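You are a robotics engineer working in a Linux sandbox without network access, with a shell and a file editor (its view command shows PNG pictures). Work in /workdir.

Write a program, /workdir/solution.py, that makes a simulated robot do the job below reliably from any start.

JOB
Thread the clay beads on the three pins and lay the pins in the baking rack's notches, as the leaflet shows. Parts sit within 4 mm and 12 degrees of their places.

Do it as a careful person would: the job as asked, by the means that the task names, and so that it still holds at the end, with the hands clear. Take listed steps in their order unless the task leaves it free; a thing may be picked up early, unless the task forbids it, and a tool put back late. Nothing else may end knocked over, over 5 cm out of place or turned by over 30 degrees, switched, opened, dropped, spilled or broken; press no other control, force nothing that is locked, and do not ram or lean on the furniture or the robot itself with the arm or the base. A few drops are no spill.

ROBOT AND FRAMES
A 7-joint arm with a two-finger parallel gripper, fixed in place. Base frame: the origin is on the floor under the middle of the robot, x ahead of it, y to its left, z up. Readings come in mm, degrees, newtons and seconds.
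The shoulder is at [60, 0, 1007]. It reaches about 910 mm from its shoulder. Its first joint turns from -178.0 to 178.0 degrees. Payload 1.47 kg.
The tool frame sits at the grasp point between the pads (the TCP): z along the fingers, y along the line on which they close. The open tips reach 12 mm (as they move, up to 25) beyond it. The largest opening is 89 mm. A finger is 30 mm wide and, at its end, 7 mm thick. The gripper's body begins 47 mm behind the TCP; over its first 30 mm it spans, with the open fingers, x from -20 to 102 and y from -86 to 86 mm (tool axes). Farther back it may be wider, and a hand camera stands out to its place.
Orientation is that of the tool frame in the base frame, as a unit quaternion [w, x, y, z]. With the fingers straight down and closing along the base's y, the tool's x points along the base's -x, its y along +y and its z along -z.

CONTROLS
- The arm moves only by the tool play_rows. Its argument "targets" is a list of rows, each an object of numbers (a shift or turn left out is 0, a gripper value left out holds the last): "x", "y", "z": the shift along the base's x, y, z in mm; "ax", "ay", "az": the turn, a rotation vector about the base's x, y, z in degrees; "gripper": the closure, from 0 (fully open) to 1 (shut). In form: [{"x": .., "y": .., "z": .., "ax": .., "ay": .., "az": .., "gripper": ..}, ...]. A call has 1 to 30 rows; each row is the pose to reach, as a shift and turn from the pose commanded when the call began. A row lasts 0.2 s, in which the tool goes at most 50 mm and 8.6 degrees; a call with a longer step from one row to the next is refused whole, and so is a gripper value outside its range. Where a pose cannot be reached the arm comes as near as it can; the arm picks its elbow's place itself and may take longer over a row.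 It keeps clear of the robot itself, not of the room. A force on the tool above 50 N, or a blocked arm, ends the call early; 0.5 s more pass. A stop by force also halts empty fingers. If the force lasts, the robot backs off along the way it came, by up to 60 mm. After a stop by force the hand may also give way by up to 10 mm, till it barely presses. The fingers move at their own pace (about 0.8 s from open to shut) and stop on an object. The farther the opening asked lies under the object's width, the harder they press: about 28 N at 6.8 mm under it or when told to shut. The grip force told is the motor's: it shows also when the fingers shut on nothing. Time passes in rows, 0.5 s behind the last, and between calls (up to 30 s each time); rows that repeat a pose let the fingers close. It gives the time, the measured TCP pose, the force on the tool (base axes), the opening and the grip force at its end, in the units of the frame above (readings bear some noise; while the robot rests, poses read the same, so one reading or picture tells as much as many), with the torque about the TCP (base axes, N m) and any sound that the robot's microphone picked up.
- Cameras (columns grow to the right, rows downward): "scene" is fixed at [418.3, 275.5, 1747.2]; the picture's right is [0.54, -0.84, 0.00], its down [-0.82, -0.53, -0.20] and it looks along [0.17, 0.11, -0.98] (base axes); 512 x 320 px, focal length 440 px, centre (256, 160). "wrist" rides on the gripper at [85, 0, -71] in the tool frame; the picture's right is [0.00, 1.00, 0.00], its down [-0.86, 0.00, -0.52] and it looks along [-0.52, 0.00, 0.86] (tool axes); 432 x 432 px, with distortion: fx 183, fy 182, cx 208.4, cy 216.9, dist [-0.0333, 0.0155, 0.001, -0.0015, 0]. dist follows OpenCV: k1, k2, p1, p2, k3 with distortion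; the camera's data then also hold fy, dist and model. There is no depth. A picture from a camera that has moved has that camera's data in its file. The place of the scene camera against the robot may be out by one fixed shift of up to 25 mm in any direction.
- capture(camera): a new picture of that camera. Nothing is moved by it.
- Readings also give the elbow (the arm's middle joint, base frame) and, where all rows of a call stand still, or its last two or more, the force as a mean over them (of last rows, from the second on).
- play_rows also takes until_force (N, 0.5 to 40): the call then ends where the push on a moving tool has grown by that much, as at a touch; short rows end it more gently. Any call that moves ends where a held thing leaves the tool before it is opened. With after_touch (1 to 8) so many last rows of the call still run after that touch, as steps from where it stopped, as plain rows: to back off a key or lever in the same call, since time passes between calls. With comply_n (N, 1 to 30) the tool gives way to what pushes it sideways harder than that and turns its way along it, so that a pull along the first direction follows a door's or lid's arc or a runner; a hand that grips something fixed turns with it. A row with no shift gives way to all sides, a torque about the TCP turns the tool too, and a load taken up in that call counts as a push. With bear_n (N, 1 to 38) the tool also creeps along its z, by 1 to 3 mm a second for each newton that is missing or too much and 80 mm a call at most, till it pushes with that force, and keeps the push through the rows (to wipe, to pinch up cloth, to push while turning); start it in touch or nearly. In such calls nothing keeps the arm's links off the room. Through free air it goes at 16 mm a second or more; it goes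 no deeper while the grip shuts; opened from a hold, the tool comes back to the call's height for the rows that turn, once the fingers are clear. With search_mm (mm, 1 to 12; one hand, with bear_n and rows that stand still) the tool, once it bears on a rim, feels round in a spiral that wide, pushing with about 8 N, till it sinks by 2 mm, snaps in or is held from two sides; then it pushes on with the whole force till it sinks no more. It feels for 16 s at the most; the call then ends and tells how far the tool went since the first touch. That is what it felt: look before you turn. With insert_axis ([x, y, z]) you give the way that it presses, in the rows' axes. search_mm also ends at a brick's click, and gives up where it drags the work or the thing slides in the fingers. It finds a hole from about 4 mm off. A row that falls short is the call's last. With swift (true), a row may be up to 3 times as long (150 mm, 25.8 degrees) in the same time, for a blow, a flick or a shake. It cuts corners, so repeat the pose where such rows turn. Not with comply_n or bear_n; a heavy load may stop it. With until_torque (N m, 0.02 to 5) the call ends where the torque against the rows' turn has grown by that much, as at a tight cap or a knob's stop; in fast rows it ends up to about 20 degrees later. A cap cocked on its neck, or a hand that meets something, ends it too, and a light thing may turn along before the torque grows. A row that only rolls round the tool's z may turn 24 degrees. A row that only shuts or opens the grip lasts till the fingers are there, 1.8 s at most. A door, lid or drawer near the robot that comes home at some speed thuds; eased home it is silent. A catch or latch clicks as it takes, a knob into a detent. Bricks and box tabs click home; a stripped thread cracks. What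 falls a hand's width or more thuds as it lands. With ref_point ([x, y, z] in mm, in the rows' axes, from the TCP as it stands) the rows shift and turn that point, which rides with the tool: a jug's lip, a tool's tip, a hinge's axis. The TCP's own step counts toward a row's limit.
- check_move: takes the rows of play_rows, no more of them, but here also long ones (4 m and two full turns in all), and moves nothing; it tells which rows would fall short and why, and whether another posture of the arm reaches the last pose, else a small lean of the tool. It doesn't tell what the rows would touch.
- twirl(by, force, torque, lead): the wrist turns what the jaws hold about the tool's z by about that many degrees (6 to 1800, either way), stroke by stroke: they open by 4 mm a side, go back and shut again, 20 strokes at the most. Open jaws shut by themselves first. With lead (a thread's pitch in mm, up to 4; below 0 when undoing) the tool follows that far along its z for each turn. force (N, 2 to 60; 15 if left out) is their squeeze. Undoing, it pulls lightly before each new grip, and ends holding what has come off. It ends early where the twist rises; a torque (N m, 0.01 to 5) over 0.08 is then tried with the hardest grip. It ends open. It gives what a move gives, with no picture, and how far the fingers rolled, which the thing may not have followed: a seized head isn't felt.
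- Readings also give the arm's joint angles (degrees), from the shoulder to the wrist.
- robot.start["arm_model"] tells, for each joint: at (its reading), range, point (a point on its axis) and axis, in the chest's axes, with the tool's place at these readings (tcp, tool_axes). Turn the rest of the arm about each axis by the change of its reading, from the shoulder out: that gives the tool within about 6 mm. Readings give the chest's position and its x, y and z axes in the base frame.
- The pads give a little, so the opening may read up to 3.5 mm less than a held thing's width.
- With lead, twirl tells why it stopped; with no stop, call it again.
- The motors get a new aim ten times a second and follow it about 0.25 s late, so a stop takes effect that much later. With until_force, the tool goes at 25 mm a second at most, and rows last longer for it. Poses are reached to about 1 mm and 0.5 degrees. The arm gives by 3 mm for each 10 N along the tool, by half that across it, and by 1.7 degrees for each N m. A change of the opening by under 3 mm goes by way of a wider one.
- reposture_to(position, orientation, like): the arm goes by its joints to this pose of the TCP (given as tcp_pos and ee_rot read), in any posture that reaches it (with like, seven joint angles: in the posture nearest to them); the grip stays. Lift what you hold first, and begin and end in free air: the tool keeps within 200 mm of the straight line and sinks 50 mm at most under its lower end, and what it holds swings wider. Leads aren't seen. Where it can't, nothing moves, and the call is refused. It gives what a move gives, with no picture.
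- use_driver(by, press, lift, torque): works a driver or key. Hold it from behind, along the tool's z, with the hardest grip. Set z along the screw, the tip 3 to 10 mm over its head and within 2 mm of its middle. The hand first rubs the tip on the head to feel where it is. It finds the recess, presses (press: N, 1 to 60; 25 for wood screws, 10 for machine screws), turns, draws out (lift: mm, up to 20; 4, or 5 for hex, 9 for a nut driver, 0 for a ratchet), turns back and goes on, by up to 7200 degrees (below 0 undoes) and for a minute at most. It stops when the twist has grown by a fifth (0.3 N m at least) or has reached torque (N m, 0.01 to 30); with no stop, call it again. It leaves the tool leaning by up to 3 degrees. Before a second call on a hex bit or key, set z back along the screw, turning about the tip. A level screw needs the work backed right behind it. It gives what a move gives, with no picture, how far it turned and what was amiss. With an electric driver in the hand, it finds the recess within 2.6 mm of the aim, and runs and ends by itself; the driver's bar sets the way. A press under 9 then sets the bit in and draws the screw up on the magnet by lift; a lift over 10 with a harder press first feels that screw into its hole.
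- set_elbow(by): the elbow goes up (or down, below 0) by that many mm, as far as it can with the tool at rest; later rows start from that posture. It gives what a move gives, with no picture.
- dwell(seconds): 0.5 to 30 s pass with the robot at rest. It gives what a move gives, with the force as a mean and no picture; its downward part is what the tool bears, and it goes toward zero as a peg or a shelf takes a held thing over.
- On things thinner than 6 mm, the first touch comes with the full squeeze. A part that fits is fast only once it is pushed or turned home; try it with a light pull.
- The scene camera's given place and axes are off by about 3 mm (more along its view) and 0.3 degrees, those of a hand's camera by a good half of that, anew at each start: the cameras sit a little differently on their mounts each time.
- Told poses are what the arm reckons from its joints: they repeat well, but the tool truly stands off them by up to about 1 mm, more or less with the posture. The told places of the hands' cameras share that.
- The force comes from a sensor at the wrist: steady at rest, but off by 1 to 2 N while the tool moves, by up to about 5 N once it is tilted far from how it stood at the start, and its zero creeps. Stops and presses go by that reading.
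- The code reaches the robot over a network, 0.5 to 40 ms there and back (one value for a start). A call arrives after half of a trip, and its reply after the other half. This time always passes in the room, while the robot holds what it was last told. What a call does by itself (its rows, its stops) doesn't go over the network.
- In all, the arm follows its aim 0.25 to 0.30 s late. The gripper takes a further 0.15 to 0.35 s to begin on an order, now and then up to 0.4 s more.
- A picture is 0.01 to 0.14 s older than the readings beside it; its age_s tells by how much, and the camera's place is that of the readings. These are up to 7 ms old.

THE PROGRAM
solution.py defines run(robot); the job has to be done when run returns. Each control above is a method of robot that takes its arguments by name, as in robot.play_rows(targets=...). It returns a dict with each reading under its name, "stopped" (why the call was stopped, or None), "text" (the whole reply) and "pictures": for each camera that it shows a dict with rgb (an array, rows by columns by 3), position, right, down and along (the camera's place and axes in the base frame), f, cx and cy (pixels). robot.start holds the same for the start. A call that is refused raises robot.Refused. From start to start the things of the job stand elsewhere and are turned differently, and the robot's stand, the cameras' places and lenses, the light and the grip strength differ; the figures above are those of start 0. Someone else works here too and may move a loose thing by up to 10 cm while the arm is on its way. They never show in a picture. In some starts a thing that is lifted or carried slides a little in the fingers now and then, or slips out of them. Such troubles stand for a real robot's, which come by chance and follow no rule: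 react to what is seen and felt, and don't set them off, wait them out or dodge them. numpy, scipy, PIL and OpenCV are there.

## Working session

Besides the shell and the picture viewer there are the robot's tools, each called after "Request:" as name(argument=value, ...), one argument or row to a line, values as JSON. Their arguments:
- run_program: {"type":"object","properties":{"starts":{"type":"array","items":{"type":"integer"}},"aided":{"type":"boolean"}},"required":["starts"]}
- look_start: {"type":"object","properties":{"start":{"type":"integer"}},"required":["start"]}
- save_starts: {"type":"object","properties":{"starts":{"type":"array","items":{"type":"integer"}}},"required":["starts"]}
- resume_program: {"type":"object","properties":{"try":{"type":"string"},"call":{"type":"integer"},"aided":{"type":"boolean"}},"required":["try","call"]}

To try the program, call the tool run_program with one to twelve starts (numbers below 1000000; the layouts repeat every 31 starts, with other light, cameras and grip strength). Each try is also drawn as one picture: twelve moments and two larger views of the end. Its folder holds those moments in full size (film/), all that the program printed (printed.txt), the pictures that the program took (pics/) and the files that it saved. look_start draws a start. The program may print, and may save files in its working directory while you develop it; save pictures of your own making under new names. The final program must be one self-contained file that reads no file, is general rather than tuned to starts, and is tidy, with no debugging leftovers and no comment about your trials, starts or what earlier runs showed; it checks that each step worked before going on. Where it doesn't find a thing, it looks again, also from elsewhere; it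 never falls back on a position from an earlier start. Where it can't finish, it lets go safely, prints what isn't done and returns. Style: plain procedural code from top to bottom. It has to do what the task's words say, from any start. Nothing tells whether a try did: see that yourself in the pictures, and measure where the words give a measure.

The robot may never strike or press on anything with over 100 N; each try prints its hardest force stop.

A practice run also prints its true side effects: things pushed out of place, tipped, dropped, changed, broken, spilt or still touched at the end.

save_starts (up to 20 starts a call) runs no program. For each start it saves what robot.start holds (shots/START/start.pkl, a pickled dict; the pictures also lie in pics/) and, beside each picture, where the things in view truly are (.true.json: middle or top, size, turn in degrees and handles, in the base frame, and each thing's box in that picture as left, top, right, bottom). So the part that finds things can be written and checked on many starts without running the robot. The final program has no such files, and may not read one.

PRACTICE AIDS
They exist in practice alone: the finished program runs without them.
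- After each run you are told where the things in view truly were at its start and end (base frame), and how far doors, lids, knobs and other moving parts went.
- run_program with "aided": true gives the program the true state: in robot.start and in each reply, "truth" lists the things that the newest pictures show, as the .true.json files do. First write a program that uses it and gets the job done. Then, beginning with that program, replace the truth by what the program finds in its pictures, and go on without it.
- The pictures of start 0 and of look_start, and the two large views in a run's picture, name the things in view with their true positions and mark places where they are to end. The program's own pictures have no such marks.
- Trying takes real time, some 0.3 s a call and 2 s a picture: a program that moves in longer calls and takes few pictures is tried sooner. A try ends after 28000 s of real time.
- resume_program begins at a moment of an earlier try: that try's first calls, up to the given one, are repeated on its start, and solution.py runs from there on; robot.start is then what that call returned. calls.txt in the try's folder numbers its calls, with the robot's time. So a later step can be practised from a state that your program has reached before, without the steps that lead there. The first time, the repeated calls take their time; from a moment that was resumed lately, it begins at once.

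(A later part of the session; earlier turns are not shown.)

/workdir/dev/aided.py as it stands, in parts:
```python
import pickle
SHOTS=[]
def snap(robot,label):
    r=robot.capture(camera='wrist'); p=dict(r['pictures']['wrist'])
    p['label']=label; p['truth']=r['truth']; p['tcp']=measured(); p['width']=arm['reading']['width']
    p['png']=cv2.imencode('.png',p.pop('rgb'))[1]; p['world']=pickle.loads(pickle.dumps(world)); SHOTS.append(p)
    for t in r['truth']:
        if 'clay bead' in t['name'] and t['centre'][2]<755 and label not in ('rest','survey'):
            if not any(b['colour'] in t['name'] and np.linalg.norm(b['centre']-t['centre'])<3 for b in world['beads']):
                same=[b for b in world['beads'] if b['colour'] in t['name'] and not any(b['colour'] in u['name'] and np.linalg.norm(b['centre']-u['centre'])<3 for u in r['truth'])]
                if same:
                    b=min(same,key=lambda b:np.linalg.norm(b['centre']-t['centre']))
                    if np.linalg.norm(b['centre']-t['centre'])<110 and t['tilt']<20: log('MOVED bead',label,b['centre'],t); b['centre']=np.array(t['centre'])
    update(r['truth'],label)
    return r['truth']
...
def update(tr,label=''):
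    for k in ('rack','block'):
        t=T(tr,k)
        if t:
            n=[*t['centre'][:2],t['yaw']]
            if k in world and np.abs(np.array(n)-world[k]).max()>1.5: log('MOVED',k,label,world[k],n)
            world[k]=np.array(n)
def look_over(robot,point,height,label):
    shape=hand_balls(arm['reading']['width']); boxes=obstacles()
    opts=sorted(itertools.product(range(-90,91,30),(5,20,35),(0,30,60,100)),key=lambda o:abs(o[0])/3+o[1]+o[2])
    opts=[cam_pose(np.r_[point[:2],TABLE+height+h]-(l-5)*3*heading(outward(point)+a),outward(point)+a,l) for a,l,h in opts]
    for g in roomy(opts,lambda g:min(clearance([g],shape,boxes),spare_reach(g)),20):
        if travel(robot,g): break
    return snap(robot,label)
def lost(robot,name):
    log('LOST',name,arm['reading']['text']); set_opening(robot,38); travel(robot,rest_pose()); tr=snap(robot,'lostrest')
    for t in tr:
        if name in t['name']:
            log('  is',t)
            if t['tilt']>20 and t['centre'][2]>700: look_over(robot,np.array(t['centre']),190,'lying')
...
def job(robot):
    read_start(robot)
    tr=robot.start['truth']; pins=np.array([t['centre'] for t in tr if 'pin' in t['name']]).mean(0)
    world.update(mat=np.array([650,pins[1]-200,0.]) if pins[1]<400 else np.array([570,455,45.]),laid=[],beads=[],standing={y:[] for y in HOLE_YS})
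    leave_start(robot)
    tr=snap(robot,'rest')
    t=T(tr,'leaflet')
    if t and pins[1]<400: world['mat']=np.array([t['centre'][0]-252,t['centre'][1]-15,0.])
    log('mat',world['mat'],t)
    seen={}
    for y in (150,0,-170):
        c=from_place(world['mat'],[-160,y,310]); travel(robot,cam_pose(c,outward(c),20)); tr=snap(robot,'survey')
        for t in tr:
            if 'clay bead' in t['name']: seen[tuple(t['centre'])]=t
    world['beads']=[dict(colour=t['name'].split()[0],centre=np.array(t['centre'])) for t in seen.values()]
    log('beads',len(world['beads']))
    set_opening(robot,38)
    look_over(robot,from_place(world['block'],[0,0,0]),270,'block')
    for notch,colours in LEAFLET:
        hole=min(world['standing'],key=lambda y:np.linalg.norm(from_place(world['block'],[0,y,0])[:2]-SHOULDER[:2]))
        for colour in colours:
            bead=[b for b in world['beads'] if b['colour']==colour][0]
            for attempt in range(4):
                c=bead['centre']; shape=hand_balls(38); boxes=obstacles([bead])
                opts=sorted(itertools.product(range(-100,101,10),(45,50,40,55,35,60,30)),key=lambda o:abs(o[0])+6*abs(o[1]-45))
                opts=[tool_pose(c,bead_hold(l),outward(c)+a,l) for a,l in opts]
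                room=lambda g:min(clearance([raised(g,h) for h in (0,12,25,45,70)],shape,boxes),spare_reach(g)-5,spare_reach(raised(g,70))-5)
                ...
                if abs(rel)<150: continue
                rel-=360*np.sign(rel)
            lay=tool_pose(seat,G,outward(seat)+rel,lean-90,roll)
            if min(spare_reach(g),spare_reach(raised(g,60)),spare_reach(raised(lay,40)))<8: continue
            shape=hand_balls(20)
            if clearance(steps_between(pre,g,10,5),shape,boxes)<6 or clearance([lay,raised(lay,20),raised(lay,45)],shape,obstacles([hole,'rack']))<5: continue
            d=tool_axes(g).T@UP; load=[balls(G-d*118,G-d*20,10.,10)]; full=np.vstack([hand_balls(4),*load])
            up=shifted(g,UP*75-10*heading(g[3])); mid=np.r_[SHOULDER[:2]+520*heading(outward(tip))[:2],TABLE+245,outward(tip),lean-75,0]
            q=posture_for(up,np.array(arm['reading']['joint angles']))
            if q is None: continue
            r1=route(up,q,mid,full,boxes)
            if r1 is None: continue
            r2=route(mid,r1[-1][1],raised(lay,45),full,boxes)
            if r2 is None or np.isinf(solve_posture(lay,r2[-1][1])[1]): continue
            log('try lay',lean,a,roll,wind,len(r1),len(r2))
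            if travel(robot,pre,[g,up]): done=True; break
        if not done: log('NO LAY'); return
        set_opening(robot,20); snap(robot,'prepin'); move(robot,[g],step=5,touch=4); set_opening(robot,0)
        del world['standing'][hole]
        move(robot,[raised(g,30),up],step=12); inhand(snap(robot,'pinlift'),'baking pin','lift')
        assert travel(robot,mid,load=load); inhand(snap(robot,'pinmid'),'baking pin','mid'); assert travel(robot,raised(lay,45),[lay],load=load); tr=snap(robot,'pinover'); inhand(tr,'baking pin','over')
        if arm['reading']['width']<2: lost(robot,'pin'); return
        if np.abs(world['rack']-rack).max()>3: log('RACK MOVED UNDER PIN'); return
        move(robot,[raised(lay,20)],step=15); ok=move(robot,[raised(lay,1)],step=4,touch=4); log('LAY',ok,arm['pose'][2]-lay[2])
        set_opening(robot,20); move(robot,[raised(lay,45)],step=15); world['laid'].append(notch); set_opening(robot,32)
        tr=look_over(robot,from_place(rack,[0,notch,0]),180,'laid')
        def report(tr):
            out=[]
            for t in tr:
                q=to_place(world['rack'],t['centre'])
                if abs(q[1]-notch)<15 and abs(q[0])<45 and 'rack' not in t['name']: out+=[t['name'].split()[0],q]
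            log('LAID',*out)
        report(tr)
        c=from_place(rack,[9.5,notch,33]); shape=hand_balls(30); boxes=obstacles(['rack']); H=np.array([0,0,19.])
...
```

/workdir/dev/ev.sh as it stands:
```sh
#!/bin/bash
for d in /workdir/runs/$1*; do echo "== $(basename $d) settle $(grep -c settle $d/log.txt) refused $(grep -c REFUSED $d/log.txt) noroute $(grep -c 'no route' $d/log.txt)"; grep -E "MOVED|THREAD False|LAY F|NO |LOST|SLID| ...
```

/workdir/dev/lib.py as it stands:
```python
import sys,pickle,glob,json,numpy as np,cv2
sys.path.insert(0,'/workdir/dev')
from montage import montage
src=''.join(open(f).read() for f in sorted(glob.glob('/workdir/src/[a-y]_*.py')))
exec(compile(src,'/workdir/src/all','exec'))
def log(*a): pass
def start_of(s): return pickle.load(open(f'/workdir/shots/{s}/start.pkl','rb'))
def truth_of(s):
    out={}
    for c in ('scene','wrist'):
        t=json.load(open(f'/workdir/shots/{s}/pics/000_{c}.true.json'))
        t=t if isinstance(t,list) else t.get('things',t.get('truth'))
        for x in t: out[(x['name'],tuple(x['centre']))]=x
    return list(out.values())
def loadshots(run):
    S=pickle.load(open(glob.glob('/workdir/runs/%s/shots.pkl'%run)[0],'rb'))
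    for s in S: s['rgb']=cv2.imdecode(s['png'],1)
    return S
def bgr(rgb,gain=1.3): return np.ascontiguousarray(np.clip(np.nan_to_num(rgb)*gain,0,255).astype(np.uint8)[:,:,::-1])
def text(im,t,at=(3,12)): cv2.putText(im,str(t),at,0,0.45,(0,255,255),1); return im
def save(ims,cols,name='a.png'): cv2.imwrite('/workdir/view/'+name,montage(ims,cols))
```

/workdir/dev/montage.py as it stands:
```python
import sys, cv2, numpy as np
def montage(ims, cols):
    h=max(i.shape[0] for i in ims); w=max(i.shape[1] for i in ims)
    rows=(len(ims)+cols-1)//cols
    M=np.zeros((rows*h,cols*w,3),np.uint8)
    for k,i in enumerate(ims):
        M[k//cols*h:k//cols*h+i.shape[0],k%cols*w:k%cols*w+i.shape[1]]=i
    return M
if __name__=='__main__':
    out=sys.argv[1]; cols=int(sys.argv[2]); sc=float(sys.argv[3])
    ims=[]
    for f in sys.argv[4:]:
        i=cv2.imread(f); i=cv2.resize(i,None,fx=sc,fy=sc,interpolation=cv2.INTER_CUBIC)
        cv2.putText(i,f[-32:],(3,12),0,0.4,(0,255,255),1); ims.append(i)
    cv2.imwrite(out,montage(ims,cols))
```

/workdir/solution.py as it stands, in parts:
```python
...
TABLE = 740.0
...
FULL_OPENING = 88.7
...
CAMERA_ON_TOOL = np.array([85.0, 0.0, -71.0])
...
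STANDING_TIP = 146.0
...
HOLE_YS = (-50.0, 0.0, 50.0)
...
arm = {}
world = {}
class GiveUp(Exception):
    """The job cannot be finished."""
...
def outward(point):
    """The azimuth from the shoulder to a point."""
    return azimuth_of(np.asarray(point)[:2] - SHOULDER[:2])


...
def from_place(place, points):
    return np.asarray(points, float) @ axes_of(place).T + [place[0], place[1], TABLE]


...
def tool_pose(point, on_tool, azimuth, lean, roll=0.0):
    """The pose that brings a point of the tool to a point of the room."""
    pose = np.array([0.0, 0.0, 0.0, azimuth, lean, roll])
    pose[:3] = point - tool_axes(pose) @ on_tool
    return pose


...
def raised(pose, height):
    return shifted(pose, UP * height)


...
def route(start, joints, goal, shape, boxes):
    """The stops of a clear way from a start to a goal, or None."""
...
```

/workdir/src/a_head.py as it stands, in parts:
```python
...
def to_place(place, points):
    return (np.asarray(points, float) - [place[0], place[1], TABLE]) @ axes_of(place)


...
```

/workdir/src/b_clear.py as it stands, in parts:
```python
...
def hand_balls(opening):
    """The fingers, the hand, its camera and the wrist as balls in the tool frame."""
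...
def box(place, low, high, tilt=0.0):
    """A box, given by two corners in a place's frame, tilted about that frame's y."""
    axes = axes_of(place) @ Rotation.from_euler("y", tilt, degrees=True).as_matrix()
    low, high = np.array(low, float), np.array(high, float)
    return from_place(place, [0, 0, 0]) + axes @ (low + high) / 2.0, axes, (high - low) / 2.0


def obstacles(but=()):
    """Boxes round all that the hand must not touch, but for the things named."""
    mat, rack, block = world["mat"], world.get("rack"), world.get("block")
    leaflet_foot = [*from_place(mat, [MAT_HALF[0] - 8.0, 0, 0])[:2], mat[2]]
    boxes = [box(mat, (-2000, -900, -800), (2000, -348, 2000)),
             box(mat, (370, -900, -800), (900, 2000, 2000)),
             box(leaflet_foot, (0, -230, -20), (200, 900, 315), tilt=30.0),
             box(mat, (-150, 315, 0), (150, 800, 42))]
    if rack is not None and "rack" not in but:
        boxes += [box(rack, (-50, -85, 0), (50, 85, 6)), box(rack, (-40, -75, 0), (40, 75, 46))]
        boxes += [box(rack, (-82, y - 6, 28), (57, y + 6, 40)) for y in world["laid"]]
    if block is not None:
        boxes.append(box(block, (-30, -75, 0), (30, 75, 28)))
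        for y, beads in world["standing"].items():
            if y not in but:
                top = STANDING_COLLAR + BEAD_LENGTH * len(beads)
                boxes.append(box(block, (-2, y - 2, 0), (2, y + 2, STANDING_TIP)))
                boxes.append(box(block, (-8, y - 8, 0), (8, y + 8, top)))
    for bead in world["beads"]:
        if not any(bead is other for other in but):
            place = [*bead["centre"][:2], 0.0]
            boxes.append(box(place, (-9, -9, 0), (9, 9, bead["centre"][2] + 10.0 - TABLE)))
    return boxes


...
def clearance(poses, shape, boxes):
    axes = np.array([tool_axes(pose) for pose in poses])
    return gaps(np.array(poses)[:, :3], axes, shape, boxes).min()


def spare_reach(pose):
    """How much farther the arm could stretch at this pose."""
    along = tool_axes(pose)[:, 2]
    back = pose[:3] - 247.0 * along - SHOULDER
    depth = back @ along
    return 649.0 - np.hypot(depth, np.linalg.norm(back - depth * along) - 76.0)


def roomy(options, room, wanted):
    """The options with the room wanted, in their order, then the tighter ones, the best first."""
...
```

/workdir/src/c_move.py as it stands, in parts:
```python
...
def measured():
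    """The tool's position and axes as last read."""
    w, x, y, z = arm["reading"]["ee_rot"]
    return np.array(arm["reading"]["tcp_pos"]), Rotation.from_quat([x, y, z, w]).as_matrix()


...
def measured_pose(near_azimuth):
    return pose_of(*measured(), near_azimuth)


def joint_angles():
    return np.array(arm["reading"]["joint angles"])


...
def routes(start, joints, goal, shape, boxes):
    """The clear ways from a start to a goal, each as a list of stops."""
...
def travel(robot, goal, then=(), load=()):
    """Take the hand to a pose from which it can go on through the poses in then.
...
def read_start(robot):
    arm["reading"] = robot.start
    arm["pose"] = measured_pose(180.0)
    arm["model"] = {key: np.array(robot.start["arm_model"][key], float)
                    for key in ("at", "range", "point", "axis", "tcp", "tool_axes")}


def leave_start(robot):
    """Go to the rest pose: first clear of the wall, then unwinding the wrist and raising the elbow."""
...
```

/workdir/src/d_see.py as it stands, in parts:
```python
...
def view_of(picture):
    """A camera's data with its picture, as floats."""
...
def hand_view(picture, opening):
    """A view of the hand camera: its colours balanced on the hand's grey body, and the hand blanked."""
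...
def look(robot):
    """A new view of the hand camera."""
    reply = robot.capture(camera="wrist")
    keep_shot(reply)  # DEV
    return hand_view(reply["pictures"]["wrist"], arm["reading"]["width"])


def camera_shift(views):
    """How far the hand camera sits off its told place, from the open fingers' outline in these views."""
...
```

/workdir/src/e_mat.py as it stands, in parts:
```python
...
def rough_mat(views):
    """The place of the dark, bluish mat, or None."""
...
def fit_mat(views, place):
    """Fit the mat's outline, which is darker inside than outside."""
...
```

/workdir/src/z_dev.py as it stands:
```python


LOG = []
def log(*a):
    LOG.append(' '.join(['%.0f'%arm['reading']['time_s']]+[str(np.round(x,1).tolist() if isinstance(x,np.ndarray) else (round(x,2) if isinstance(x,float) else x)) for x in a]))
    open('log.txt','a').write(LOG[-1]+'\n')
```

View /workdir/view/a.png

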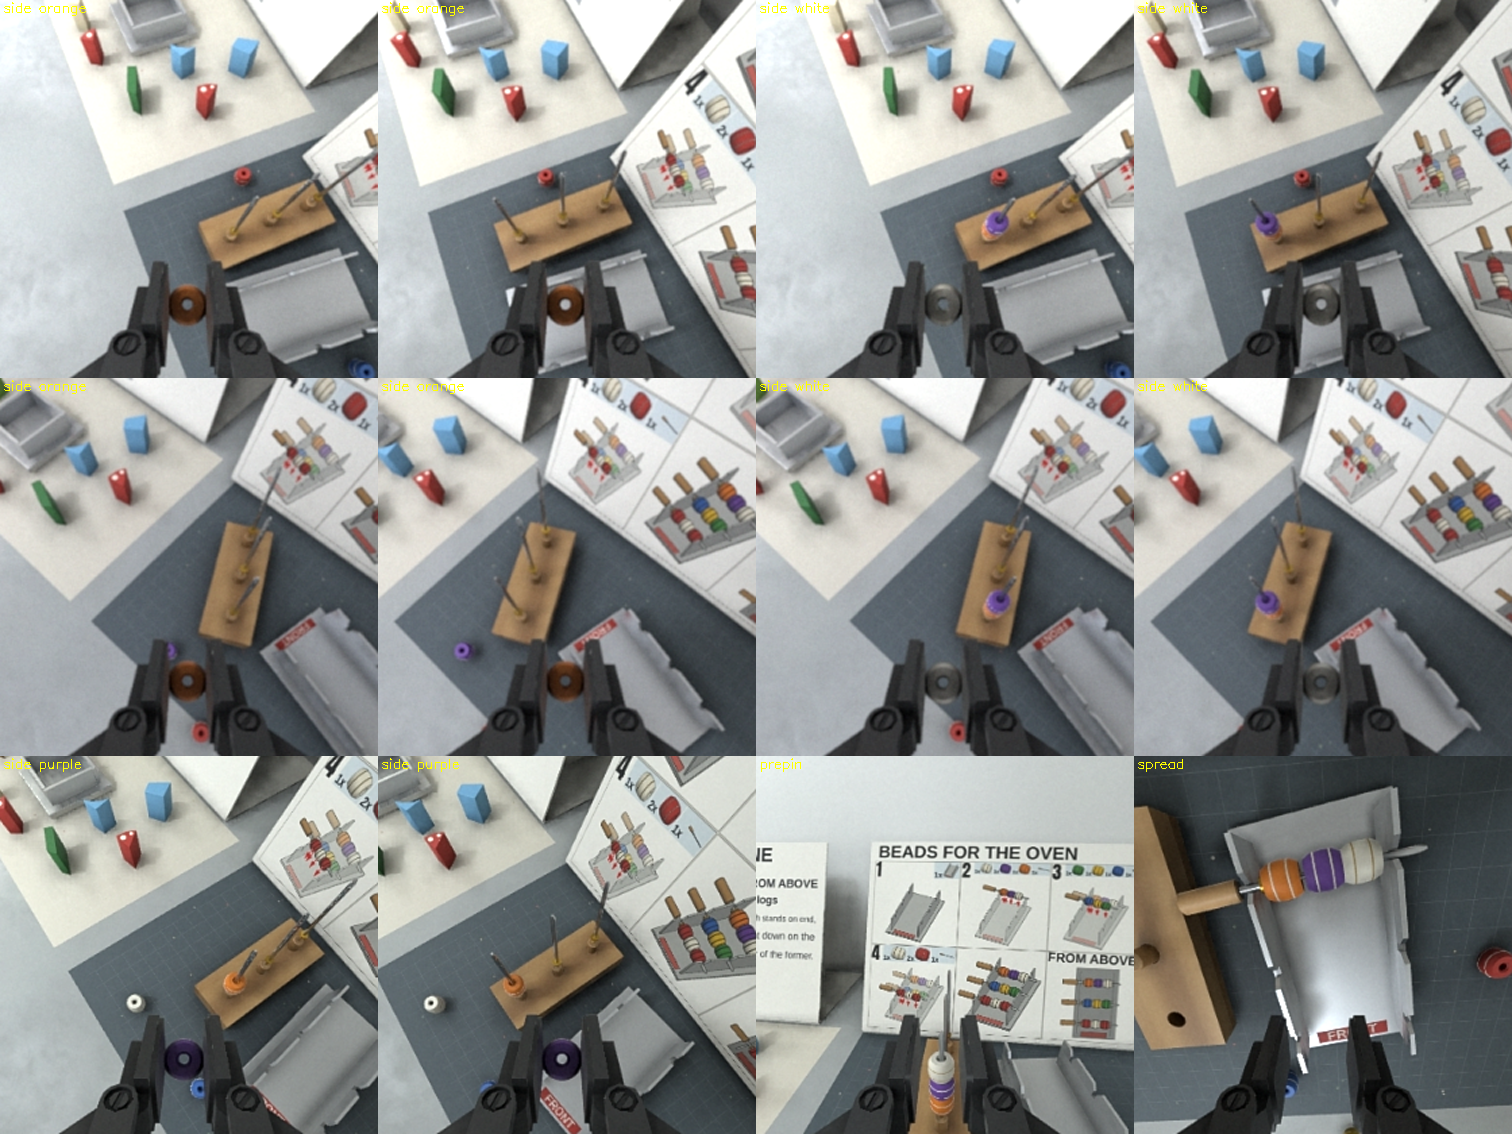

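```bash
cd /workdir && python - <<'E'
s=open('src/b_clear.py').read()
s=s.replace('''    if block is not None:
        boxes.append(box(block''','''    if block is None or rack is None:
        boxes.append(box(mat, (-400, -350, 0), (200, 350, STANDING_TIP)))
    else:
        boxes.append(box(block''')
open('src/b_clear.py','w').write(s)
s=open('src/c_move.py').read()
s+='''

def go_to_look(robot, point, distance, turn=0.0, load=()):
    """Bring the camera about that far over a point, with the point clear of the fingers in its picture."""
    sight = np.array([-0.19, 0.0, 0.98])
    options = sorted(itertools.product(range(-120, 121, 20), (0, 10, 20, 30, -10), (0, 30, 60, 100)),
                     key=lambda o: abs(o[0] - turn) / 3.0 + abs(o[1]) * 1.5 + o[2] * 0.7)
    poses = (tool_pose(point, CAMERA_ON_TOOL + sight * (distance + more), outward(point) + aside, 11.0 + slant)
             for aside, slant, more in options)
    shape, boxes = np.vstack([hand_balls(arm["reading"]["width"]), *load]), obstacles()

    def room(pose):
        return min(clearance([pose], shape, boxes), spare_reach(pose))

    if not any(travel(robot, pose, load=load) for pose in itertools.islice(roomy(poses, room, 20.0), 12)):
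        raise GiveUp("the arm finds no place to look from")
'''
s=s.replace('''    arm["pose"] = measured_pose(180.0)
''','''    arm["pose"] = measured_pose(180.0)
    arm["camera shift"] = np.zeros(3)
''')
open('src/c_move.py','w').write(s)
s=open('src/z_dev.py').read()
s+='''import pickle
SHOTS=[]; LABEL=['']
def keep_shot(r):
    import sys
    p=dict(r['pictures']['wrist']); f=sys._getframe(2)
    p['label']=LABEL[0] or f.f_code.co_name; p['truth']=r.get('truth'); p['tcp']=measured(); p['width']=arm['reading']['width']; p['time']=arm['reading']['time_s']; p['shift']=arm['camera shift']
    p['png']=cv2.imencode('.png',p.pop('rgb'))[1]; p['world']=pickle.loads(pickle.dumps(world)); SHOTS.append(p)
    log('shot',len(SHOTS)-1,p['label'])
'''
open('src/z_dev.py','w').write(s)
s=open('dev/aided.py').read()
a=s.index('import pickle'); b=s.index("    for t in r['truth']:")
s=s[:a]+'''VIEWS=[]
def snap(robot,label):
    LABEL[0]=label; VIEWS.append(look(robot)); del VIEWS[:-6]; r=SHOTS[-1]
'''+s[b:]
a=s.index('def look_over'); b=s.index('def lost')
s=s[:a]+'''def look_over(robot,point,height,label):
    go_to_look(robot,np.r_[point[:2],TABLE],height); return snap(robot,label)
'''+s[b:]
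a=s.index("    tr=robot.start['truth']"); b=s.index("    world['beads']=[dict")
s=s[:a]+'''    V=[view_of(robot.start['pictures']['scene']),hand_view(robot.start['pictures']['wrist'],FULL_OPENING)]
    world.update(mat=rough_mat(V),laid=[],beads=[],standing={y:[] for y in HOLE_YS})
    leave_start(robot)
    tr=snap(robot,'rest'); world['mat']=fit_mat(VIEWS,world['mat'])
    seen={}
    for x,y in ((-150,130),(40,130),(40,-170),(-150,-170)):
        tr=look_over(robot,from_place(world['mat'],[x,y,0]),310,'survey')
        for t in tr:
            if 'clay bead' in t['name']: seen[tuple(t['centre'])]=t
    arm['camera shift']=camera_shift(VIEWS); world['mat']=fit_mat(VIEWS,world['mat']); log('mat',world['mat'],arm['camera shift'])
'''+s[b:]
s=s.replace("    look_over(robot,from_place(world['block'],[0,0,0]),270,'block')\n","")
s=s.replace("np.array(arm['reading']['joint angles'])","joint_angles()").replace("r1=route(up,q,mid,full,boxes)","r1=next(routes(up,q,mid,full,boxes),None)").replace("r2=route(mid,r1[-1][1],raised(lay,45),full,boxes)","r2=next(routes(mid,r1[-1][1],raised(lay,45),full,boxes),None)")
s=s.replace("look_over(robot,from_place(rack,[0,notch,0]),180,","look_over(robot,from_place(rack,[0,notch,0]),190,")
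open('dev/aided.py','w').write(s)
E
cat > dev/mk.sh <<'E'
#!/bin/bash
cd /workdir; cat src/[a-y]_*.py src/z_dev.py "$@" > solution.py; python -m pyflakes solution.py 2>/dev/null | head
E
chmod +x dev/mk.sh; dev/mk.sh dev/aided.py; python -c "import ast;ast.parse(open('solution.py').read())"; python -m pyflakes --version
```

```text
python3.13: No module named pyflakes
```

Request:
run_program(
  starts=[19,22,29,4,12,23],
  aided=true,
)

```text
start 19: the program ran to its end; ended at 403 s after 315 calls; force stops 0; side effects: none; picture: runs/013_start19/film.png
truly, at the start (base frame, mm): steel baking rack middle [501.0, -54.0, 763.0], turned 92.0 degrees; baking pin middle [512.0, 70.0, 818.0], turned -100.0 degrees; red clay bead middle [658.0, -333.0, 750.0], turned -96.0 degrees; white clay bead middle [493.0, -256.0, 750.0], turned -169.0 degrees; red clay bead middle [611.0, -146.0, 750.0], turned 140.0 degrees; baking pin middle [561.0, 61.0, 818.0], turned -100.0 degrees; blue clay bead middle [652.0, -260.0, 750.0], turned 145.0 degrees; yellow clay bead middle [662.0, -118.0, 750.0], turned 88.0 degrees; green clay bead middle [581.0, -222.0, 750.0], turned 160.0 degrees; baking pin middle [610.0, 52.0, 818.0], turned -100.0 degrees; orange clay bead middle [495.0, -168.0, 750.0], turned 99.0 degrees; purple clay bead middle [597.0, -324.0, 750.0], turned -155.0 degrees; white clay bead middle [447.0, -176.0, 750.0], turned 36.0 degrees; drilled pin block middle [561.0, 61.0, 754.0], turned -100.0 degrees; dark green clay log middle [541.0, 309.0, 760.0], turned -110.0 degrees; medium red clay log middle [625.0, 258.0, 760.0], turned 40.0 degrees
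truly, at the end (base frame, mm): steel baking rack middle [501.0, -54.0, 763.0], turned 92.0 degrees; baking pin middle [451.0, -66.0, 774.0], turned 2.0 degrees; red clay bead middle [552.0, -72.0, 773.0], turned 2.0 degrees; white clay bead middle [450.0, -32.0, 773.0], turned -179.0 degrees; red clay bead middle [550.0, -30.0, 773.0], turned -178.0 degrees; baking pin middle [502.0, -64.0, 774.0], turned 2.0 degrees; blue clay bead middle [502.0, -73.0, 773.0], turned -178.0 degrees; yellow clay bead middle [501.0, -50.0, 773.0], turned -178.0 degrees; green clay bead middle [500.0, -30.0, 773.0], turned -178.0 degrees; baking pin middle [551.0, -63.0, 774.0], turned 2.0 degrees; orange clay bead middle [452.0, -75.0, 773.0], turned -178.0 degrees; purple clay bead middle [451.0, -52.0, 773.0], turned 1.0 degrees; white clay bead middle [551.0, -50.0, 773.0], turned 2.0 degrees; drilled pin block middle [561.0, 61.0, 754.0], turned -100.0 degrees; medium red clay log middle [625.0, 258.0, 760.0], turned 40.0 degrees; bead leaflet middle [811.0, -26.0, 873.0], turned -90.0 degrees

start 22: the program ran to its end; ended at 373 s after 302 calls; force stops 0; side effects: none; picture: runs/013_start22/film.png
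truly, at the start (base frame, mm): steel baking rack middle [599.0, -37.0, 763.0], turned 90.0 degrees; baking pin middle [572.0, 65.0, 818.0], turned -90.0 degrees; red clay bead middle [444.0, -96.0, 750.0], turned 115.0 degrees; white clay bead middle [622.0, -381.0, 750.0], turned 70.0 degrees; red clay bead middle [545.0, 126.0, 750.0], turned -131.0 degrees; baking pin middle [622.0, 65.0, 818.0], turned -90.0 degrees; blue clay bead middle [730.0, -342.0, 750.0], turned 133.0 degrees; yellow clay bead middle [634.0, -226.0, 750.0], turned -11.0 degrees; green clay bead middle [631.0, -331.0, 750.0], turned -146.0 degrees; baking pin middle [672.0, 65.0, 818.0], turned -90.0 degrees; orange clay bead middle [540.0, -215.0, 750.0], turned -145.0 degrees; purple clay bead middle [673.0, -224.0, 750.0], turned -91.0 degrees; white clay bead middle [638.0, -268.0, 750.0], turned 117.0 degrees; drilled pin block middle [622.0, 65.0, 754.0], turned -90.0 degrees
truly, at the end (base frame, mm): steel baking rack middle [584.0, -103.0, 763.0], turned 86.0 degrees; baking pin middle [533.0, -110.0, 774.0], turned -4.0 degrees; red clay bead middle [632.0, -127.0, 773.0], turned 176.0 degrees; white clay bead middle [536.0, -77.0, 773.0], turned 176.0 degrees; red clay bead middle [636.0, -84.0, 773.0], turned -4.0 degrees; baking pin middle [583.0, -114.0, 774.0], turned -4.0 degrees; blue clay bead middle [582.0, -123.0, 773.0], turned 176.0 degrees; yellow clay bead middle [584.0, -100.0, 773.0], turned 176.0 degrees; green clay bead middle [585.0, -80.0, 773.0], turned -4.0 degrees; baking pin middle [633.0, -118.0, 774.0], turned -4.0 degrees; orange clay bead middle [533.0, -119.0, 773.0], turned 176.0 degrees; purple clay bead middle [534.0, -97.0, 773.0], turned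 176.0 degrees; white clay bead middle [634.0, -104.0, 773.0], turned 176.0 degrees; drilled pin block middle [622.0, 65.0, 754.0], turned -90.0 degrees; bead leaflet middle [864.0, -35.0, 873.0], turned -90.0 degrees; medium red clay log middle [625.0, 258.0, 760.0], turned 40.0 degrees

start 29: the program ran to its end; ended at 384 s after 304 calls; force stops 0; side effects: none; picture: runs/013_start29/film.png
truly, at the start (base frame, mm): steel baking rack middle [672.0, -235.0, 763.0], turned -90.0 degrees; baking pin middle [553.0, -26.0, 818.0], turned -129.0 degrees; red clay bead middle [679.0, -554.0, 750.0], turned -53.0 degrees; white clay bead middle [543.0, -207.0, 750.0], turned 40.0 degrees; red clay bead middle [737.0, -123.0, 750.0], turned 20.0 degrees; baking pin middle [591.0, -57.0, 818.0], turned -129.0 degrees; blue clay bead middle [548.0, -355.0, 750.0], turned -100.0 degrees; yellow clay bead middle [741.0, -1.0, 750.0], turned 28.0 degrees; green clay bead middle [701.0, -385.0, 750.0], turned -39.0 degrees; baking pin middle [630.0, -89.0, 818.0], turned -129.0 degrees; orange clay bead middle [689.0, -332.0, 750.0], turned -63.0 degrees; purple clay bead middle [485.0, -470.0, 750.0], turned -40.0 degrees; white clay bead middle [537.0, -282.0, 750.0], turned -75.0 degrees
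truly, at the end (base frame, mm): steel baking rack middle [672.0, -235.0, 763.0], turned -90.0 degrees; baking pin middle [722.0, -224.0, 774.0], turned 180.0 degrees; red clay bead middle [622.0, -216.0, 773.0], turned 180.0 degrees; white clay bead middle [722.0, -258.0, 773.0], turned 0.0 degrees; red clay bead middle [622.0, -259.0, 773.0], turned 0.0 degrees; baking pin middle [672.0, -224.0, 774.0], turned 179.0 degrees; blue clay bead middle [672.0, -215.0, 773.0], turned 179.0 degrees; yellow clay bead middle [672.0, -238.0, 773.0], turned 179.0 degrees; green clay bead middle [672.0, -258.0, 773.0], turned 180.0 degrees; baking pin middle [622.0, -225.0, 774.0], turned 180.0 degrees; orange clay bead middle [722.0, -215.0, 773.0], turned 180.0 degrees; purple clay bead middle [722.0, -238.0, 773.0], turned 180.0 degrees; white clay bead middle [622.0, -239.0, 773.0], turned 180.0 degrees; drilled pin block middle [591.0, -57.0, 754.0], turned -129.0 degrees; bead leaflet middle [930.0, -210.0, 873.0], turned -91.0 degrees; medium red clay log middle [675.0, 108.0, 760.0], turned 40.0 degrees

start 4: the program crashed; ended at 238 s after 198 calls; force stops 0; side effects: bead pin is still touched; picture: runs/013_start4/film.png
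truly, at the start (base frame, mm): steel baking rack middle [632.0, -218.0, 763.0], turned -21.0 degrees; baking pin middle [566.0, 9.0, 818.0], turned -93.0 degrees; red clay bead middle [593.0, -65.0, 750.0], turned 28.0 degrees; white clay bead middle [414.0, -131.0, 750.0], turned -133.0 degrees; red clay bead middle [679.0, -407.0, 750.0], turned 90.0 degrees; baking pin middle [616.0, 6.0, 818.0], turned -93.0 degrees; blue clay bead middle [477.0, -233.0, 750.0], turned 148.0 degrees; yellow clay bead middle [466.0, -99.0, 750.0], turned 144.0 degrees; green clay bead middle [744.0, -237.0, 750.0], turned 73.0 degrees; baking pin middle [666.0, 4.0, 818.0], turned -93.0 degrees; orange clay bead middle [613.0, -400.0, 750.0], turned 14.0 degrees; purple clay bead middle [558.0, -441.0, 750.0], turned 56.0 degrees; white clay bead middle [461.0, -432.0, 750.0], turned -142.0 degrees; drilled pin block middle [616.0, 6.0, 754.0], turned -93.0 degrees; dark green clay log middle [541.0, 209.0, 760.0], turned -110.0 degrees; medium red clay log middle [625.0, 158.0, 760.0], turned 40.0 degrees
truly, at the end (base frame, mm): steel baking rack middle [632.0, -219.0, 763.0], turned -21.0 degrees; baking pin middle [643.0, -169.0, 774.0], turned -111.0 degrees; red clay bead middle [593.0, -65.0, 750.0], turned 28.0 degrees; white clay bead middle [673.0, -180.0, 773.0], turned -111.0 degrees; red clay bead middle [679.0, -407.0, 750.0], turned 90.0 degrees; baking pin middle [607.0, 11.0, 893.0], turned -93.0 degrees; blue clay bead middle [607.0, 11.0, 884.0], turned 143.0 degrees; yellow clay bead middle [607.0, 12.0, 904.0], turned 115.0 degrees; green clay bead middle [607.0, 12.0, 924.0], turned 53.0 degrees; baking pin middle [666.0, 4.0, 818.0], turned -94.0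 degrees; orange clay bead middle [634.0, -166.0, 773.0], turned 69.0 degrees; purple clay bead middle [654.0, -173.0, 773.0], turned 69.0 degrees; white clay bead middle [461.0, -432.0, 750.0], turned -142.0 degrees; drilled pin block middle [616.0, 7.0, 754.0], turned -93.0 degrees; dark green clay log middle [541.0, 209.0, 760.0], turned -110.0 degrees; curved blue clay log middle [626.0, 236.0, 760.0], turned -165.0 degrees
Traceback (most recent call last):
  File "solution.py", line 687, in run
    try: job(robot)
         ~~~^^^^^^^
  File "solution.py", line 781, in job
    assert travel(robot,mid,load=load); inhand(snap(robot,'pinmid'),'baking pin','mid'); assert travel(robot,raised(lay,45),[lay],load=load); tr=snap(robot,'pinover'); inhand(tr,'baking pin','over')
           ~~~~~~^^^^^^^^^^^^^^^^^^^^^
AssertionError

start 12: the program ran to its end; ended at 378 s after 300 calls; force stops 0; side effects: none; picture: runs/013_start12/film.png
truly, at the start (base frame, mm): steel baking rack middle [494.0, -123.0, 763.0], turned 165.0 degrees; baking pin middle [667.0, -104.0, 818.0], turned -89.0 degrees; red clay bead middle [611.0, -201.0, 750.0], turned -106.0 degrees; white clay bead middle [631.0, -271.0, 750.0], turned 180.0 degrees; red clay bead middle [735.0, -362.0, 750.0], turned -89.0 degrees; baking pin middle [717.0, -103.0, 818.0], turned -89.0 degrees; blue clay bead middle [527.0, -414.0, 750.0], turned 102.0 degrees; yellow clay bead middle [774.0, -213.0, 750.0], turned 175.0 degrees; green clay bead middle [618.0, -405.0, 750.0], turned -123.0 degrees; baking pin middle [767.0, -102.0, 818.0], turned -89.0 degrees; orange clay bead middle [475.0, -470.0, 750.0], turned 0.0 degrees; purple clay bead middle [438.0, -298.0, 750.0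], turned 113.0 degrees; white clay bead middle [538.0, -536.0, 750.0], turned 174.0 degrees; dark green clay log middle [591.0, 159.0, 760.0], turned -110.0 degrees; small red clay log middle [563.0, 258.0, 760.0], turned -35.0 degrees; medium red clay log middle [675.0, 108.0, 760.0], turned 40.0 degrees
truly, at the end (base frame, mm): steel baking rack middle [494.0, -123.0, 763.0], turned 165.0 degrees; baking pin middle [493.0, -174.0, 774.0], turned 75.0 degrees; red clay bead middle [527.0, -80.0, 773.0], turned 75.0 degrees; white clay bead middle [459.0, -165.0, 773.0], turned 75.0 degrees; red clay bead middle [486.0, -69.0, 773.0], turned 75.0 degrees; baking pin middle [505.0, -126.0, 774.0], turned 75.0 degrees; blue clay bead middle [514.0, -128.0, 773.0], turned -105.0 degrees; yellow clay bead middle [492.0, -122.0, 773.0], turned 75.0 degrees; green clay bead middle [472.0, -117.0, 773.0], turned 75.0 degrees; baking pin middle [518.0, -78.0, 774.0], turned 75.0 degrees; orange clay bead middle [501.0, -177.0, 773.0], turned -105.0 degrees; purple clay bead middle [479.0, -171.0, 773.0], turned -105.0 degrees; white clay bead middle [505.0, -74.0, 773.0], turned 75.0 degrees; drilled pin block middle [717.0, -103.0, 754.0], turned -89.0 degrees; dark green clay log middle [591.0, 159.0, 760.0], turned -110.0 degrees; medium red clay log middle [675.0, 108.0, 760.0], turned 40.0 degrees

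start 23: the program ran to its end; ended at 303 s after 252 calls; force stops 0; side effects: none; picture: runs/013_start23/film.png
truly, at the start (base frame, mm): steel baking rack middle [432.0, -266.0, 763.0], turned -22.0 degrees; baking pin middle [596.0, 60.0, 818.0], turned -103.0 degrees; red clay bead middle [613.0, -106.0, 750.0], turned 81.0 degrees; white clay bead middle [739.0, -290.0, 750.0], turned -110.0 degrees; red clay bead middle [772.0, -384.0, 750.0], turned 19.0 degrees; baking pin middle [645.0, 49.0, 818.0], turned -103.0 degrees; blue clay bead middle [605.0, -307.0, 750.0], turned -30.0 degrees; yellow clay bead middle [692.0, -60.0, 750.0], turned 174.0 degrees; green clay bead middle [562.0, -32.0, 750.0], turned 77.0 degrees; baking pin middle [694.0, 37.0, 818.0], turned -103.0 degrees; orange clay bead middle [691.0, -191.0, 750.0], turned -178.0 degrees; purple clay bead middle [580.0, -224.0, 750.0], turned 102.0 degrees; white clay bead middle [651.0, -261.0, 750.0], turned 134.0 degrees; drilled pin block middle [645.0, 49.0, 754.0], turned -103.0 degrees; dark green clay log middle [541.0, 259.0, 760.0], turned -110.0 degrees; medium red clay log middle [625.0, 208.0, 760.0], turned 40.0 degrees
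truly, at the end (base frame, mm): steel baking rack middle [432.0, -266.0, 763.0], turned -22.0 degrees; baking pin middle [441.0, -215.0, 774.0], turned -112.0 degrees; red clay bead middle [693.0, 37.0, 809.0], turned 42.0 degrees; white clay bead middle [473.0, -228.0, 773.0], turned -112.0 degrees; red clay bead middle [772.0, -384.0, 750.0], turned 19.0 degrees; baking pin middle [421.0, -262.0, 774.0], turned -112.0 degrees; blue clay bead middle [413.0, -259.0, 773.0], turned -112.0 degrees; yellow clay bead middle [435.0, -267.0, 773.0], turned 68.0 degrees; green clay bead middle [453.0, -275.0, 773.0], turned 68.0 degrees; baking pin middle [694.0, 37.0, 818.0], turned -103.0 degrees; orange clay bead middle [432.0, -212.0, 773.0], turned 68.0 degrees; purple clay bead middle [454.0, -221.0, 773.0], turned 68.0 degrees; white clay bead middle [694.0, 37.0, 829.0], turned 105.0 degrees; drilled pin block middle [645.0, 49.0, 754.0], turned -103.0 degrees; medium red clay log middle [625.0, 208.0, 760.0], turned 40.0 degrees; large blue clay log middle [708.0, 258.0, 760.0], turned -55.0 degrees
```

```bash
cd /workdir && dev/ev.sh 013 200; grep -h REFUSED runs/013*/log.txt | cut -c1-230 | sed 's/^[0-9]* REFUSED \[[^]]*\]//' | sort | uniq -c | sort -rn | head; tail -22 runs/013_start4/log.txt | cut -c1-230; grep -h "^[0-9]* mat" runs/013*/log.txt
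```

```text
== 013_start12 settle 1 refused 1 noroute 0
38 SLID [-11.3, 0.0, 17.7] {'name': 'orange clay bead', 'centre': [583.0, -80.0, 910.0], 'size': [21.0, 20.0, 20.0], 'yaw': -13.0, 'tilt': 2, 'foot_top_z': [900.0, 921.0]}
56 MISSED
58 MOVED bead missed [438.0, -298.0, 750.0] {'name': 'purple clay bead', 'centre': [479.0, -363.0, 750.0], 'size': [21.0, 20.0, 20.0], 'yaw': 116.0, 'tilt': 0, 'foot_top_z': [740.0, 760.0]}
129 HELD over [-69.0, -0.4, 26.8] 90 [492.0, -174.0, 818.0] 3.6
214 SLID [-10.9, 0.0, 16.8] {'name': 'green clay bead', 'centre': [633.0, -80.0, 912.0], 'size': [21.0, 20.0, 20.0], 'yaw': -118.0, 'tilt': 4, 'foot_top_z': [901.0, 922.0]}
243 HELD over [-68.2, -0.0, 31.3] 90 [505.0, -126.0, 819.0] 3.6
357 HELD over [-69.8, 0.3, 26.6] 90 [519.0, -78.0, 819.0] 3.6
== 013_start19 settle 5 refused 7 noroute 4
39 SLID [-7.5, 0.0, 18.0] {'name': 'orange clay bead', 'centre': [427.0, 64.0, 913.0], 'size': [21.0, 20.0, 20.0], 'yaw': 78.0, 'tilt': 2, 'foot_top_z': [903.0, 923.0]}
66 SLID [-10.9, 0.0, 17.4] {'name': 'purple clay bead', 'centre': [425.0, 65.0, 911.0], 'size': [21.0, 20.0, 20.0], 'yaw': -138.0, 'tilt': 4, 'foot_top_z': [900.0, 922.0]}
130 HELD over [-68.6, -0.1, 26.3] 89 [451.0, -67.0, 818.0] 3.6
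218 SHORT [574.5, -219.2, 980.0, -23.1, 45.0, 0.0] [-42.1, -81.9, 0.2, -8.6, 0.0, 0.7] [-20.0, -2.0, -11.0, 139.0, 7.0, -3.0, -7.0] [-11.5, -24.4, 0.3] 19.6 
258 HELD over [-67.1, -0.3, 30.9] 90 [501.0, -65.0, 819.0] 3.6
380 HELD over [-69.1, 0.3, 27.1] 89 [551.0, -64.0, 818.0] 3.6
== 013_start22 settle 3 refused 6 noroute 1
94 MOVED rack rack [599.0, -37.0, 90.0] [584.0, -103.0, 86.0]
114 HELD over [-68.2, 0.1, 31.8] 90 [533.0, -112.0, 819.0] 3.6
151 SLID [-9.8, 0.0, 17.4] {'name': 'blue clay bead', 'centre': [535.0, 64.0, 912.0], 'size': [21.0, 20.0, 20.0], 'yaw': 113.0, 'tilt': 3, 'foot_top_z': [901.0, 922.0]}
233 HELD over [-69.2, -0.0, 26.7] 90 [583.0, -115.0, 818.0] 3.6
350 HELD over [-68.9, -0.3, 28.8] 88 [633.0, -118.0, 817.0] 3.6
== 013_start23 settle 1 refused 4 noroute 0
38 SLID [-10.2, 0.0, 17.5] {'name': 'orange clay bead', 'centre': [509.0, 59.0, 911.0], 'size': [21.0, 20.0, 20.0], 'yaw': -179.0, 'tilt': 4, 'foot_top_z': [900.0, 921.0]}
89 SLID [-10.6, 0.0, 17.7] {'name': 'white clay bead', 'centre': [509.0, 59.0, 911.0], 'size': [21.0, 20.0, 20.0], 'yaw': -110.0, 'tilt': 2, 'foot_top_z': [900.0, 921.0]}
118 HELD over [-69.3, -0.3, 26.0] 90 [439.0, -216.0, 819.0] 3.6
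232 HELD over [-68.6, 0.4, 26.5] 90 [421.0, -263.0, 819.0] 3.6
254 MOVED bead hover red [613.0, -106.0, 750.0] {'name': 'red clay bead', 'centre': [649.0, -82.0, 750.0], 'size': [21.0, 20.0, 20.0], 'yaw': 79.0, 'tilt': 0, 'foot_top_z': [740.0, 760.0]}
254 MOVED target [613.0, -106.0, 750.0] {'name': 'red clay bead', 'centre': [649.0, -82.0, 750.0], 'size': [21.0, 20.0, 20.0], 'yaw': 79.0, 'tilt': 0, 'foot_top_z': [740.0, 760.0]}
256 MOVED bead hover red [649.0, -82.0, 750.0] {'name': 'red clay bead', 'centre': [671.0, -68.0, 750.0], 'size': [21.0, 20.0, 20.0], 'yaw': 75.0, 'tilt': 0, 'foot_top_z': [740.0, 760.0]}
256 MOVED target [649.0, -82.0, 750.0] {'name': 'red clay bead', 'centre': [671.0, -68.0, 750.0], 'size': [21.0, 20.0, 20.0], 'yaw': 75.0, 'tilt': 0, 'foot_top_z': [740.0, 760.0]}
294 SLID [-11.3, 0.0, 17.1] {'name': 'white clay bead', 'centre': [606.0, 42.0, 911.0], 'size': [21.0, 20.0, 20.0], 'yaw': 110.0, 'tilt': 2, 'foot_top_z': [901.0, 922.0]}
303 NO GRASP
== 013_start29 settle 3 refused 5 noroute 1
121 HELD over [-68.0, 0.0, 32.0] 89 [722.0, -223.0, 819.0] 3.6
245 HELD over [-69.4, -0.0, 26.6] 90 [672.0, -222.0, 819.0] 3.6
362 HELD over [-69.4, 0.0, 26.2] 90 [623.0, -222.0, 820.0] 3.6
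== 013_start4 settle 3 refused 8 noroute 4
125 HELD over [-69.1, -1.9, 21.3] 90 [640.0, -165.0, 820.0] 3.6
     31  it found no way there; nothing moved
219 shot 48 threaded green
219 ON {'name': 'green clay bead', 'centre': [616.0, 8.0, 849.0], 'size': [21.0, 20.0, 20.0], 'yaw': 52.0, 'tilt': 0, 'foot_top_z': [839.0, 859.0]}
220 at [525.8, 17.8, 931.3, -39.3, 45.0, 0.0] [-0.8, -0.0, -0.3, 0.1, 0.1, 0.1] [13.0, -10.0, -1.0, 144.0, -71.0, 36.0, 108.0] [-0.5, -0.5, -0.6] 38.4 
220 shot 49 threaded2
220 leg [-21.0, 15.0, -0.0, 121.0, 0.0, 33.0, -0.0]
223 at [566.7, -193.1, 853.3, -20.9, 11.0, 0.0] [-0.3, -0.2, 0.1, -0.2, 0.1, -0.0] [-21.0, 15.0, 0.0, 121.0, 0.0, 32.0, 0.0] [0.1, 0.0, 0.0] 38.4 
223 shot 50 rack
223 try lay 85 0 0 0 3 2
223 no route [550.4, 6.2, 914.4, 0.7, 85.0, 0.0] True
223 try lay 85 -15 0 0 3 2
223 leg [21.0, 8.0, 0.0, 154.0, 38.0, -71.0, -11.0]
228 at [552.4, 23.2, 1040.0, -14.3, 85.0, 0.0] [0.0, -0.3, -0.5, 0.1, 0.2, 0.1] [95.0, 81.0, -102.0, 160.0, -17.0, -51.0, 88.0] [0.3, -0.4, -0.2] 38.4 
228 leg [28.0, 37.0, -10.0, 150.0, 34.0, -87.0, 9.0]
229 at [552.4, 23.2, 914.4, -14.3, 85.0, 0.0] [0.3, -0.1, -0.4, 0.0, -0.1, 0.1] [94.0, 94.0, -74.0, 159.0, 11.0, -52.0, 92.0] [0.3, -0.3, 0.1] 38.4 
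231 grip 20 20.4 0.0 [0.3, -0.3, 0.0]
231 shot 51 prepin
234 at [600.9, 10.9, 889.4, -14.3, 85.0, 0.0] [-0.4, 0.2, 0.7, -0.0, -0.1, 0.2] [84.0, 98.0, -73.0, 149.0, 14.0, -52.0, 92.0] [0.1, -0.5, 0.0] 20.4 
236 grip 0 3.6 20.5 [0.1, -1.0, -0.1]
238 at [591.2, 13.3, 964.4, -14.3, 85.0, 0.0] [0.4, 0.1, 0.3, -0.0, -0.1, 0.2] [86.0, 88.0, -85.0, 154.0, -0.0, -54.0, 89.0] [0.1, -0.4, -0.5] 3.6 
238 shot 52 pinlift
238 HELD lift [-70.0, -1.3, 21.8] 0 [607.0, 11.0, 893.0] 3.6
238 no route [580.0, 6.5, 985.0, 0.7, 10.0, 0.0] True
20 mat [674.8, -240.5, 0.1] [-0.2, 2.6, 0.2]
21 mat [620.7, -96.7, -0.1] [-1.5, -2.2, 5.3]
19 mat [622.3, -96.4, -0.1] [-0.5, -1.3, 0.5]
21 mat [624.7, -145.1, 0.0] [-3.6, -0.2, 6.5]
21 mat [674.3, -244.3, -0.0] [-2.1, 1.9, 2.5]
25 mat [625.0, -197.2, -0.2] [-3.5, -0.6, 3.1]
```

```bash
cd /workdir && grep -B7 -A4 SHORT runs/013_start19/log.txt | cut -c1-200; python - <<'E'
exec(open('dev/lib.py').read())
np.set_printoptions(suppress=True,precision=1)
ims=[]
for r in ('013_start19','013_start23','013_start29','013_start4'):
    S=loadshots(r); mat=S[-1]['world']['mat']
    L=[t for s in S for t in s['truth'] if 'bead leaflet' in t['name']]
    print(r,to_place(mat,L[0]['centre']),L[0],L[-1]['centre'])
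    ims.append(text(bgr(S[0]['rgb'][:300]),r))
S=loadshots('013_start19')
for s in S:
    if 205<s['time']<225: ims.append(text(bgr(s['rgb'][:300]),'%s %.0f'%(s['label'],s['time'])))
save(ims,4)
E
```

```text
212 at [574.5, -219.2, 770.3, -23.1, 45.0, 0.0] [0.0, -0.5, -0.2, 0.1, 0.1, 0.0] [-23.0, 34.0, -1.0, 138.0, -1.0, -37.0, 1.0] [0.6, 0.1, 0.7] 38.4 
213 grip 0 19.6 28.4 [0.7, 0.0, 1.0]
214 at [574.5, -219.2, 820.3, -23.1, 45.0, 0.0] [0.1, 0.1, 0.7, 0.1, 0.1, 0.0] [-22.0, 24.0, -1.0, 141.0, -1.0, -30.0, 1.0] [0.8, 0.2, 0.6] 19.6 
214 shot 44 lifted green
214 HELD lifted [-9.5, -1.1, 20.2] 0 [582.0, -221.0, 800.0] 19.6
214 leg [-23.0, -2.0, -0.0, 140.0, 0.0, -3.0, -0.0]
217 settle [-3.1, -5.6, -0.9, -0.7, -0.1, 0.5]
218 SHORT [574.5, -219.2, 980.0, -23.1, 45.0, 0.0] [-42.1, -81.9, 0.2, -8.6, 0.0, 0.7] [-20.0, -2.0, -11.0, 139.0, 7.0, -3.0, -7.0] [-11.5, -24.4, 0.3] 19.6 
218 leg [31.0, -7.0, 1.0, 133.0, -58.0, 48.0, 103.0]
218 REFUSED [523.3, 143.7, 980.0, -33.1, 45.0, 0.0] it found no way there; nothing moved
218 leg [5.0, -5.0, -5.0, 136.0, -25.0, 23.0, 48.0]
220 settle [-0.4, 2.2, -1.6, 0.3, 0.2, -0.1]
013_start19 [190.1  71.2 133. ] {'name': 'bead leaflet', 'centre': [811.0, -26.0, 873.0], 'size': [420.0, 193.0, 265.0], 'yaw': -90.0, 'tilt': 0, 'foot_top_z': [740.0, 1005.0]} [811.0, -26.0, 873.0]
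013_start23 [249.3   8.1 133. ] {'name': 'bead leaflet', 'centre': [874.0, -137.0, 873.0], 'size': [420.0, 193.0, 265.0], 'yaw': -89.0, 'tilt': 0, 'foot_top_z': [740.0, 1005.0]} [874.0, -137.0, 873.0]
013_start29 [255.7  34.4 133. ] {'name': 'bead leaflet', 'centre': [930.0, -210.0, 873.0], 'size': [420.0, 193.0, 265.0], 'yaw': -91.0, 'tilt': 0, 'foot_top_z': [740.0, 1005.0]} [930.0, -210.0, 873.0]
013_start4 [254.  -11.9 133. ] {'name': 'bead leaflet', 'centre': [879.0, -210.0, 873.0], 'size': [420.0, 193.0, 265.0], 'yaw': -90.0, 'tilt': 0, 'foot_top_z': [740.0, 1005.0]} [879.0, -210.0, 873.0]
```

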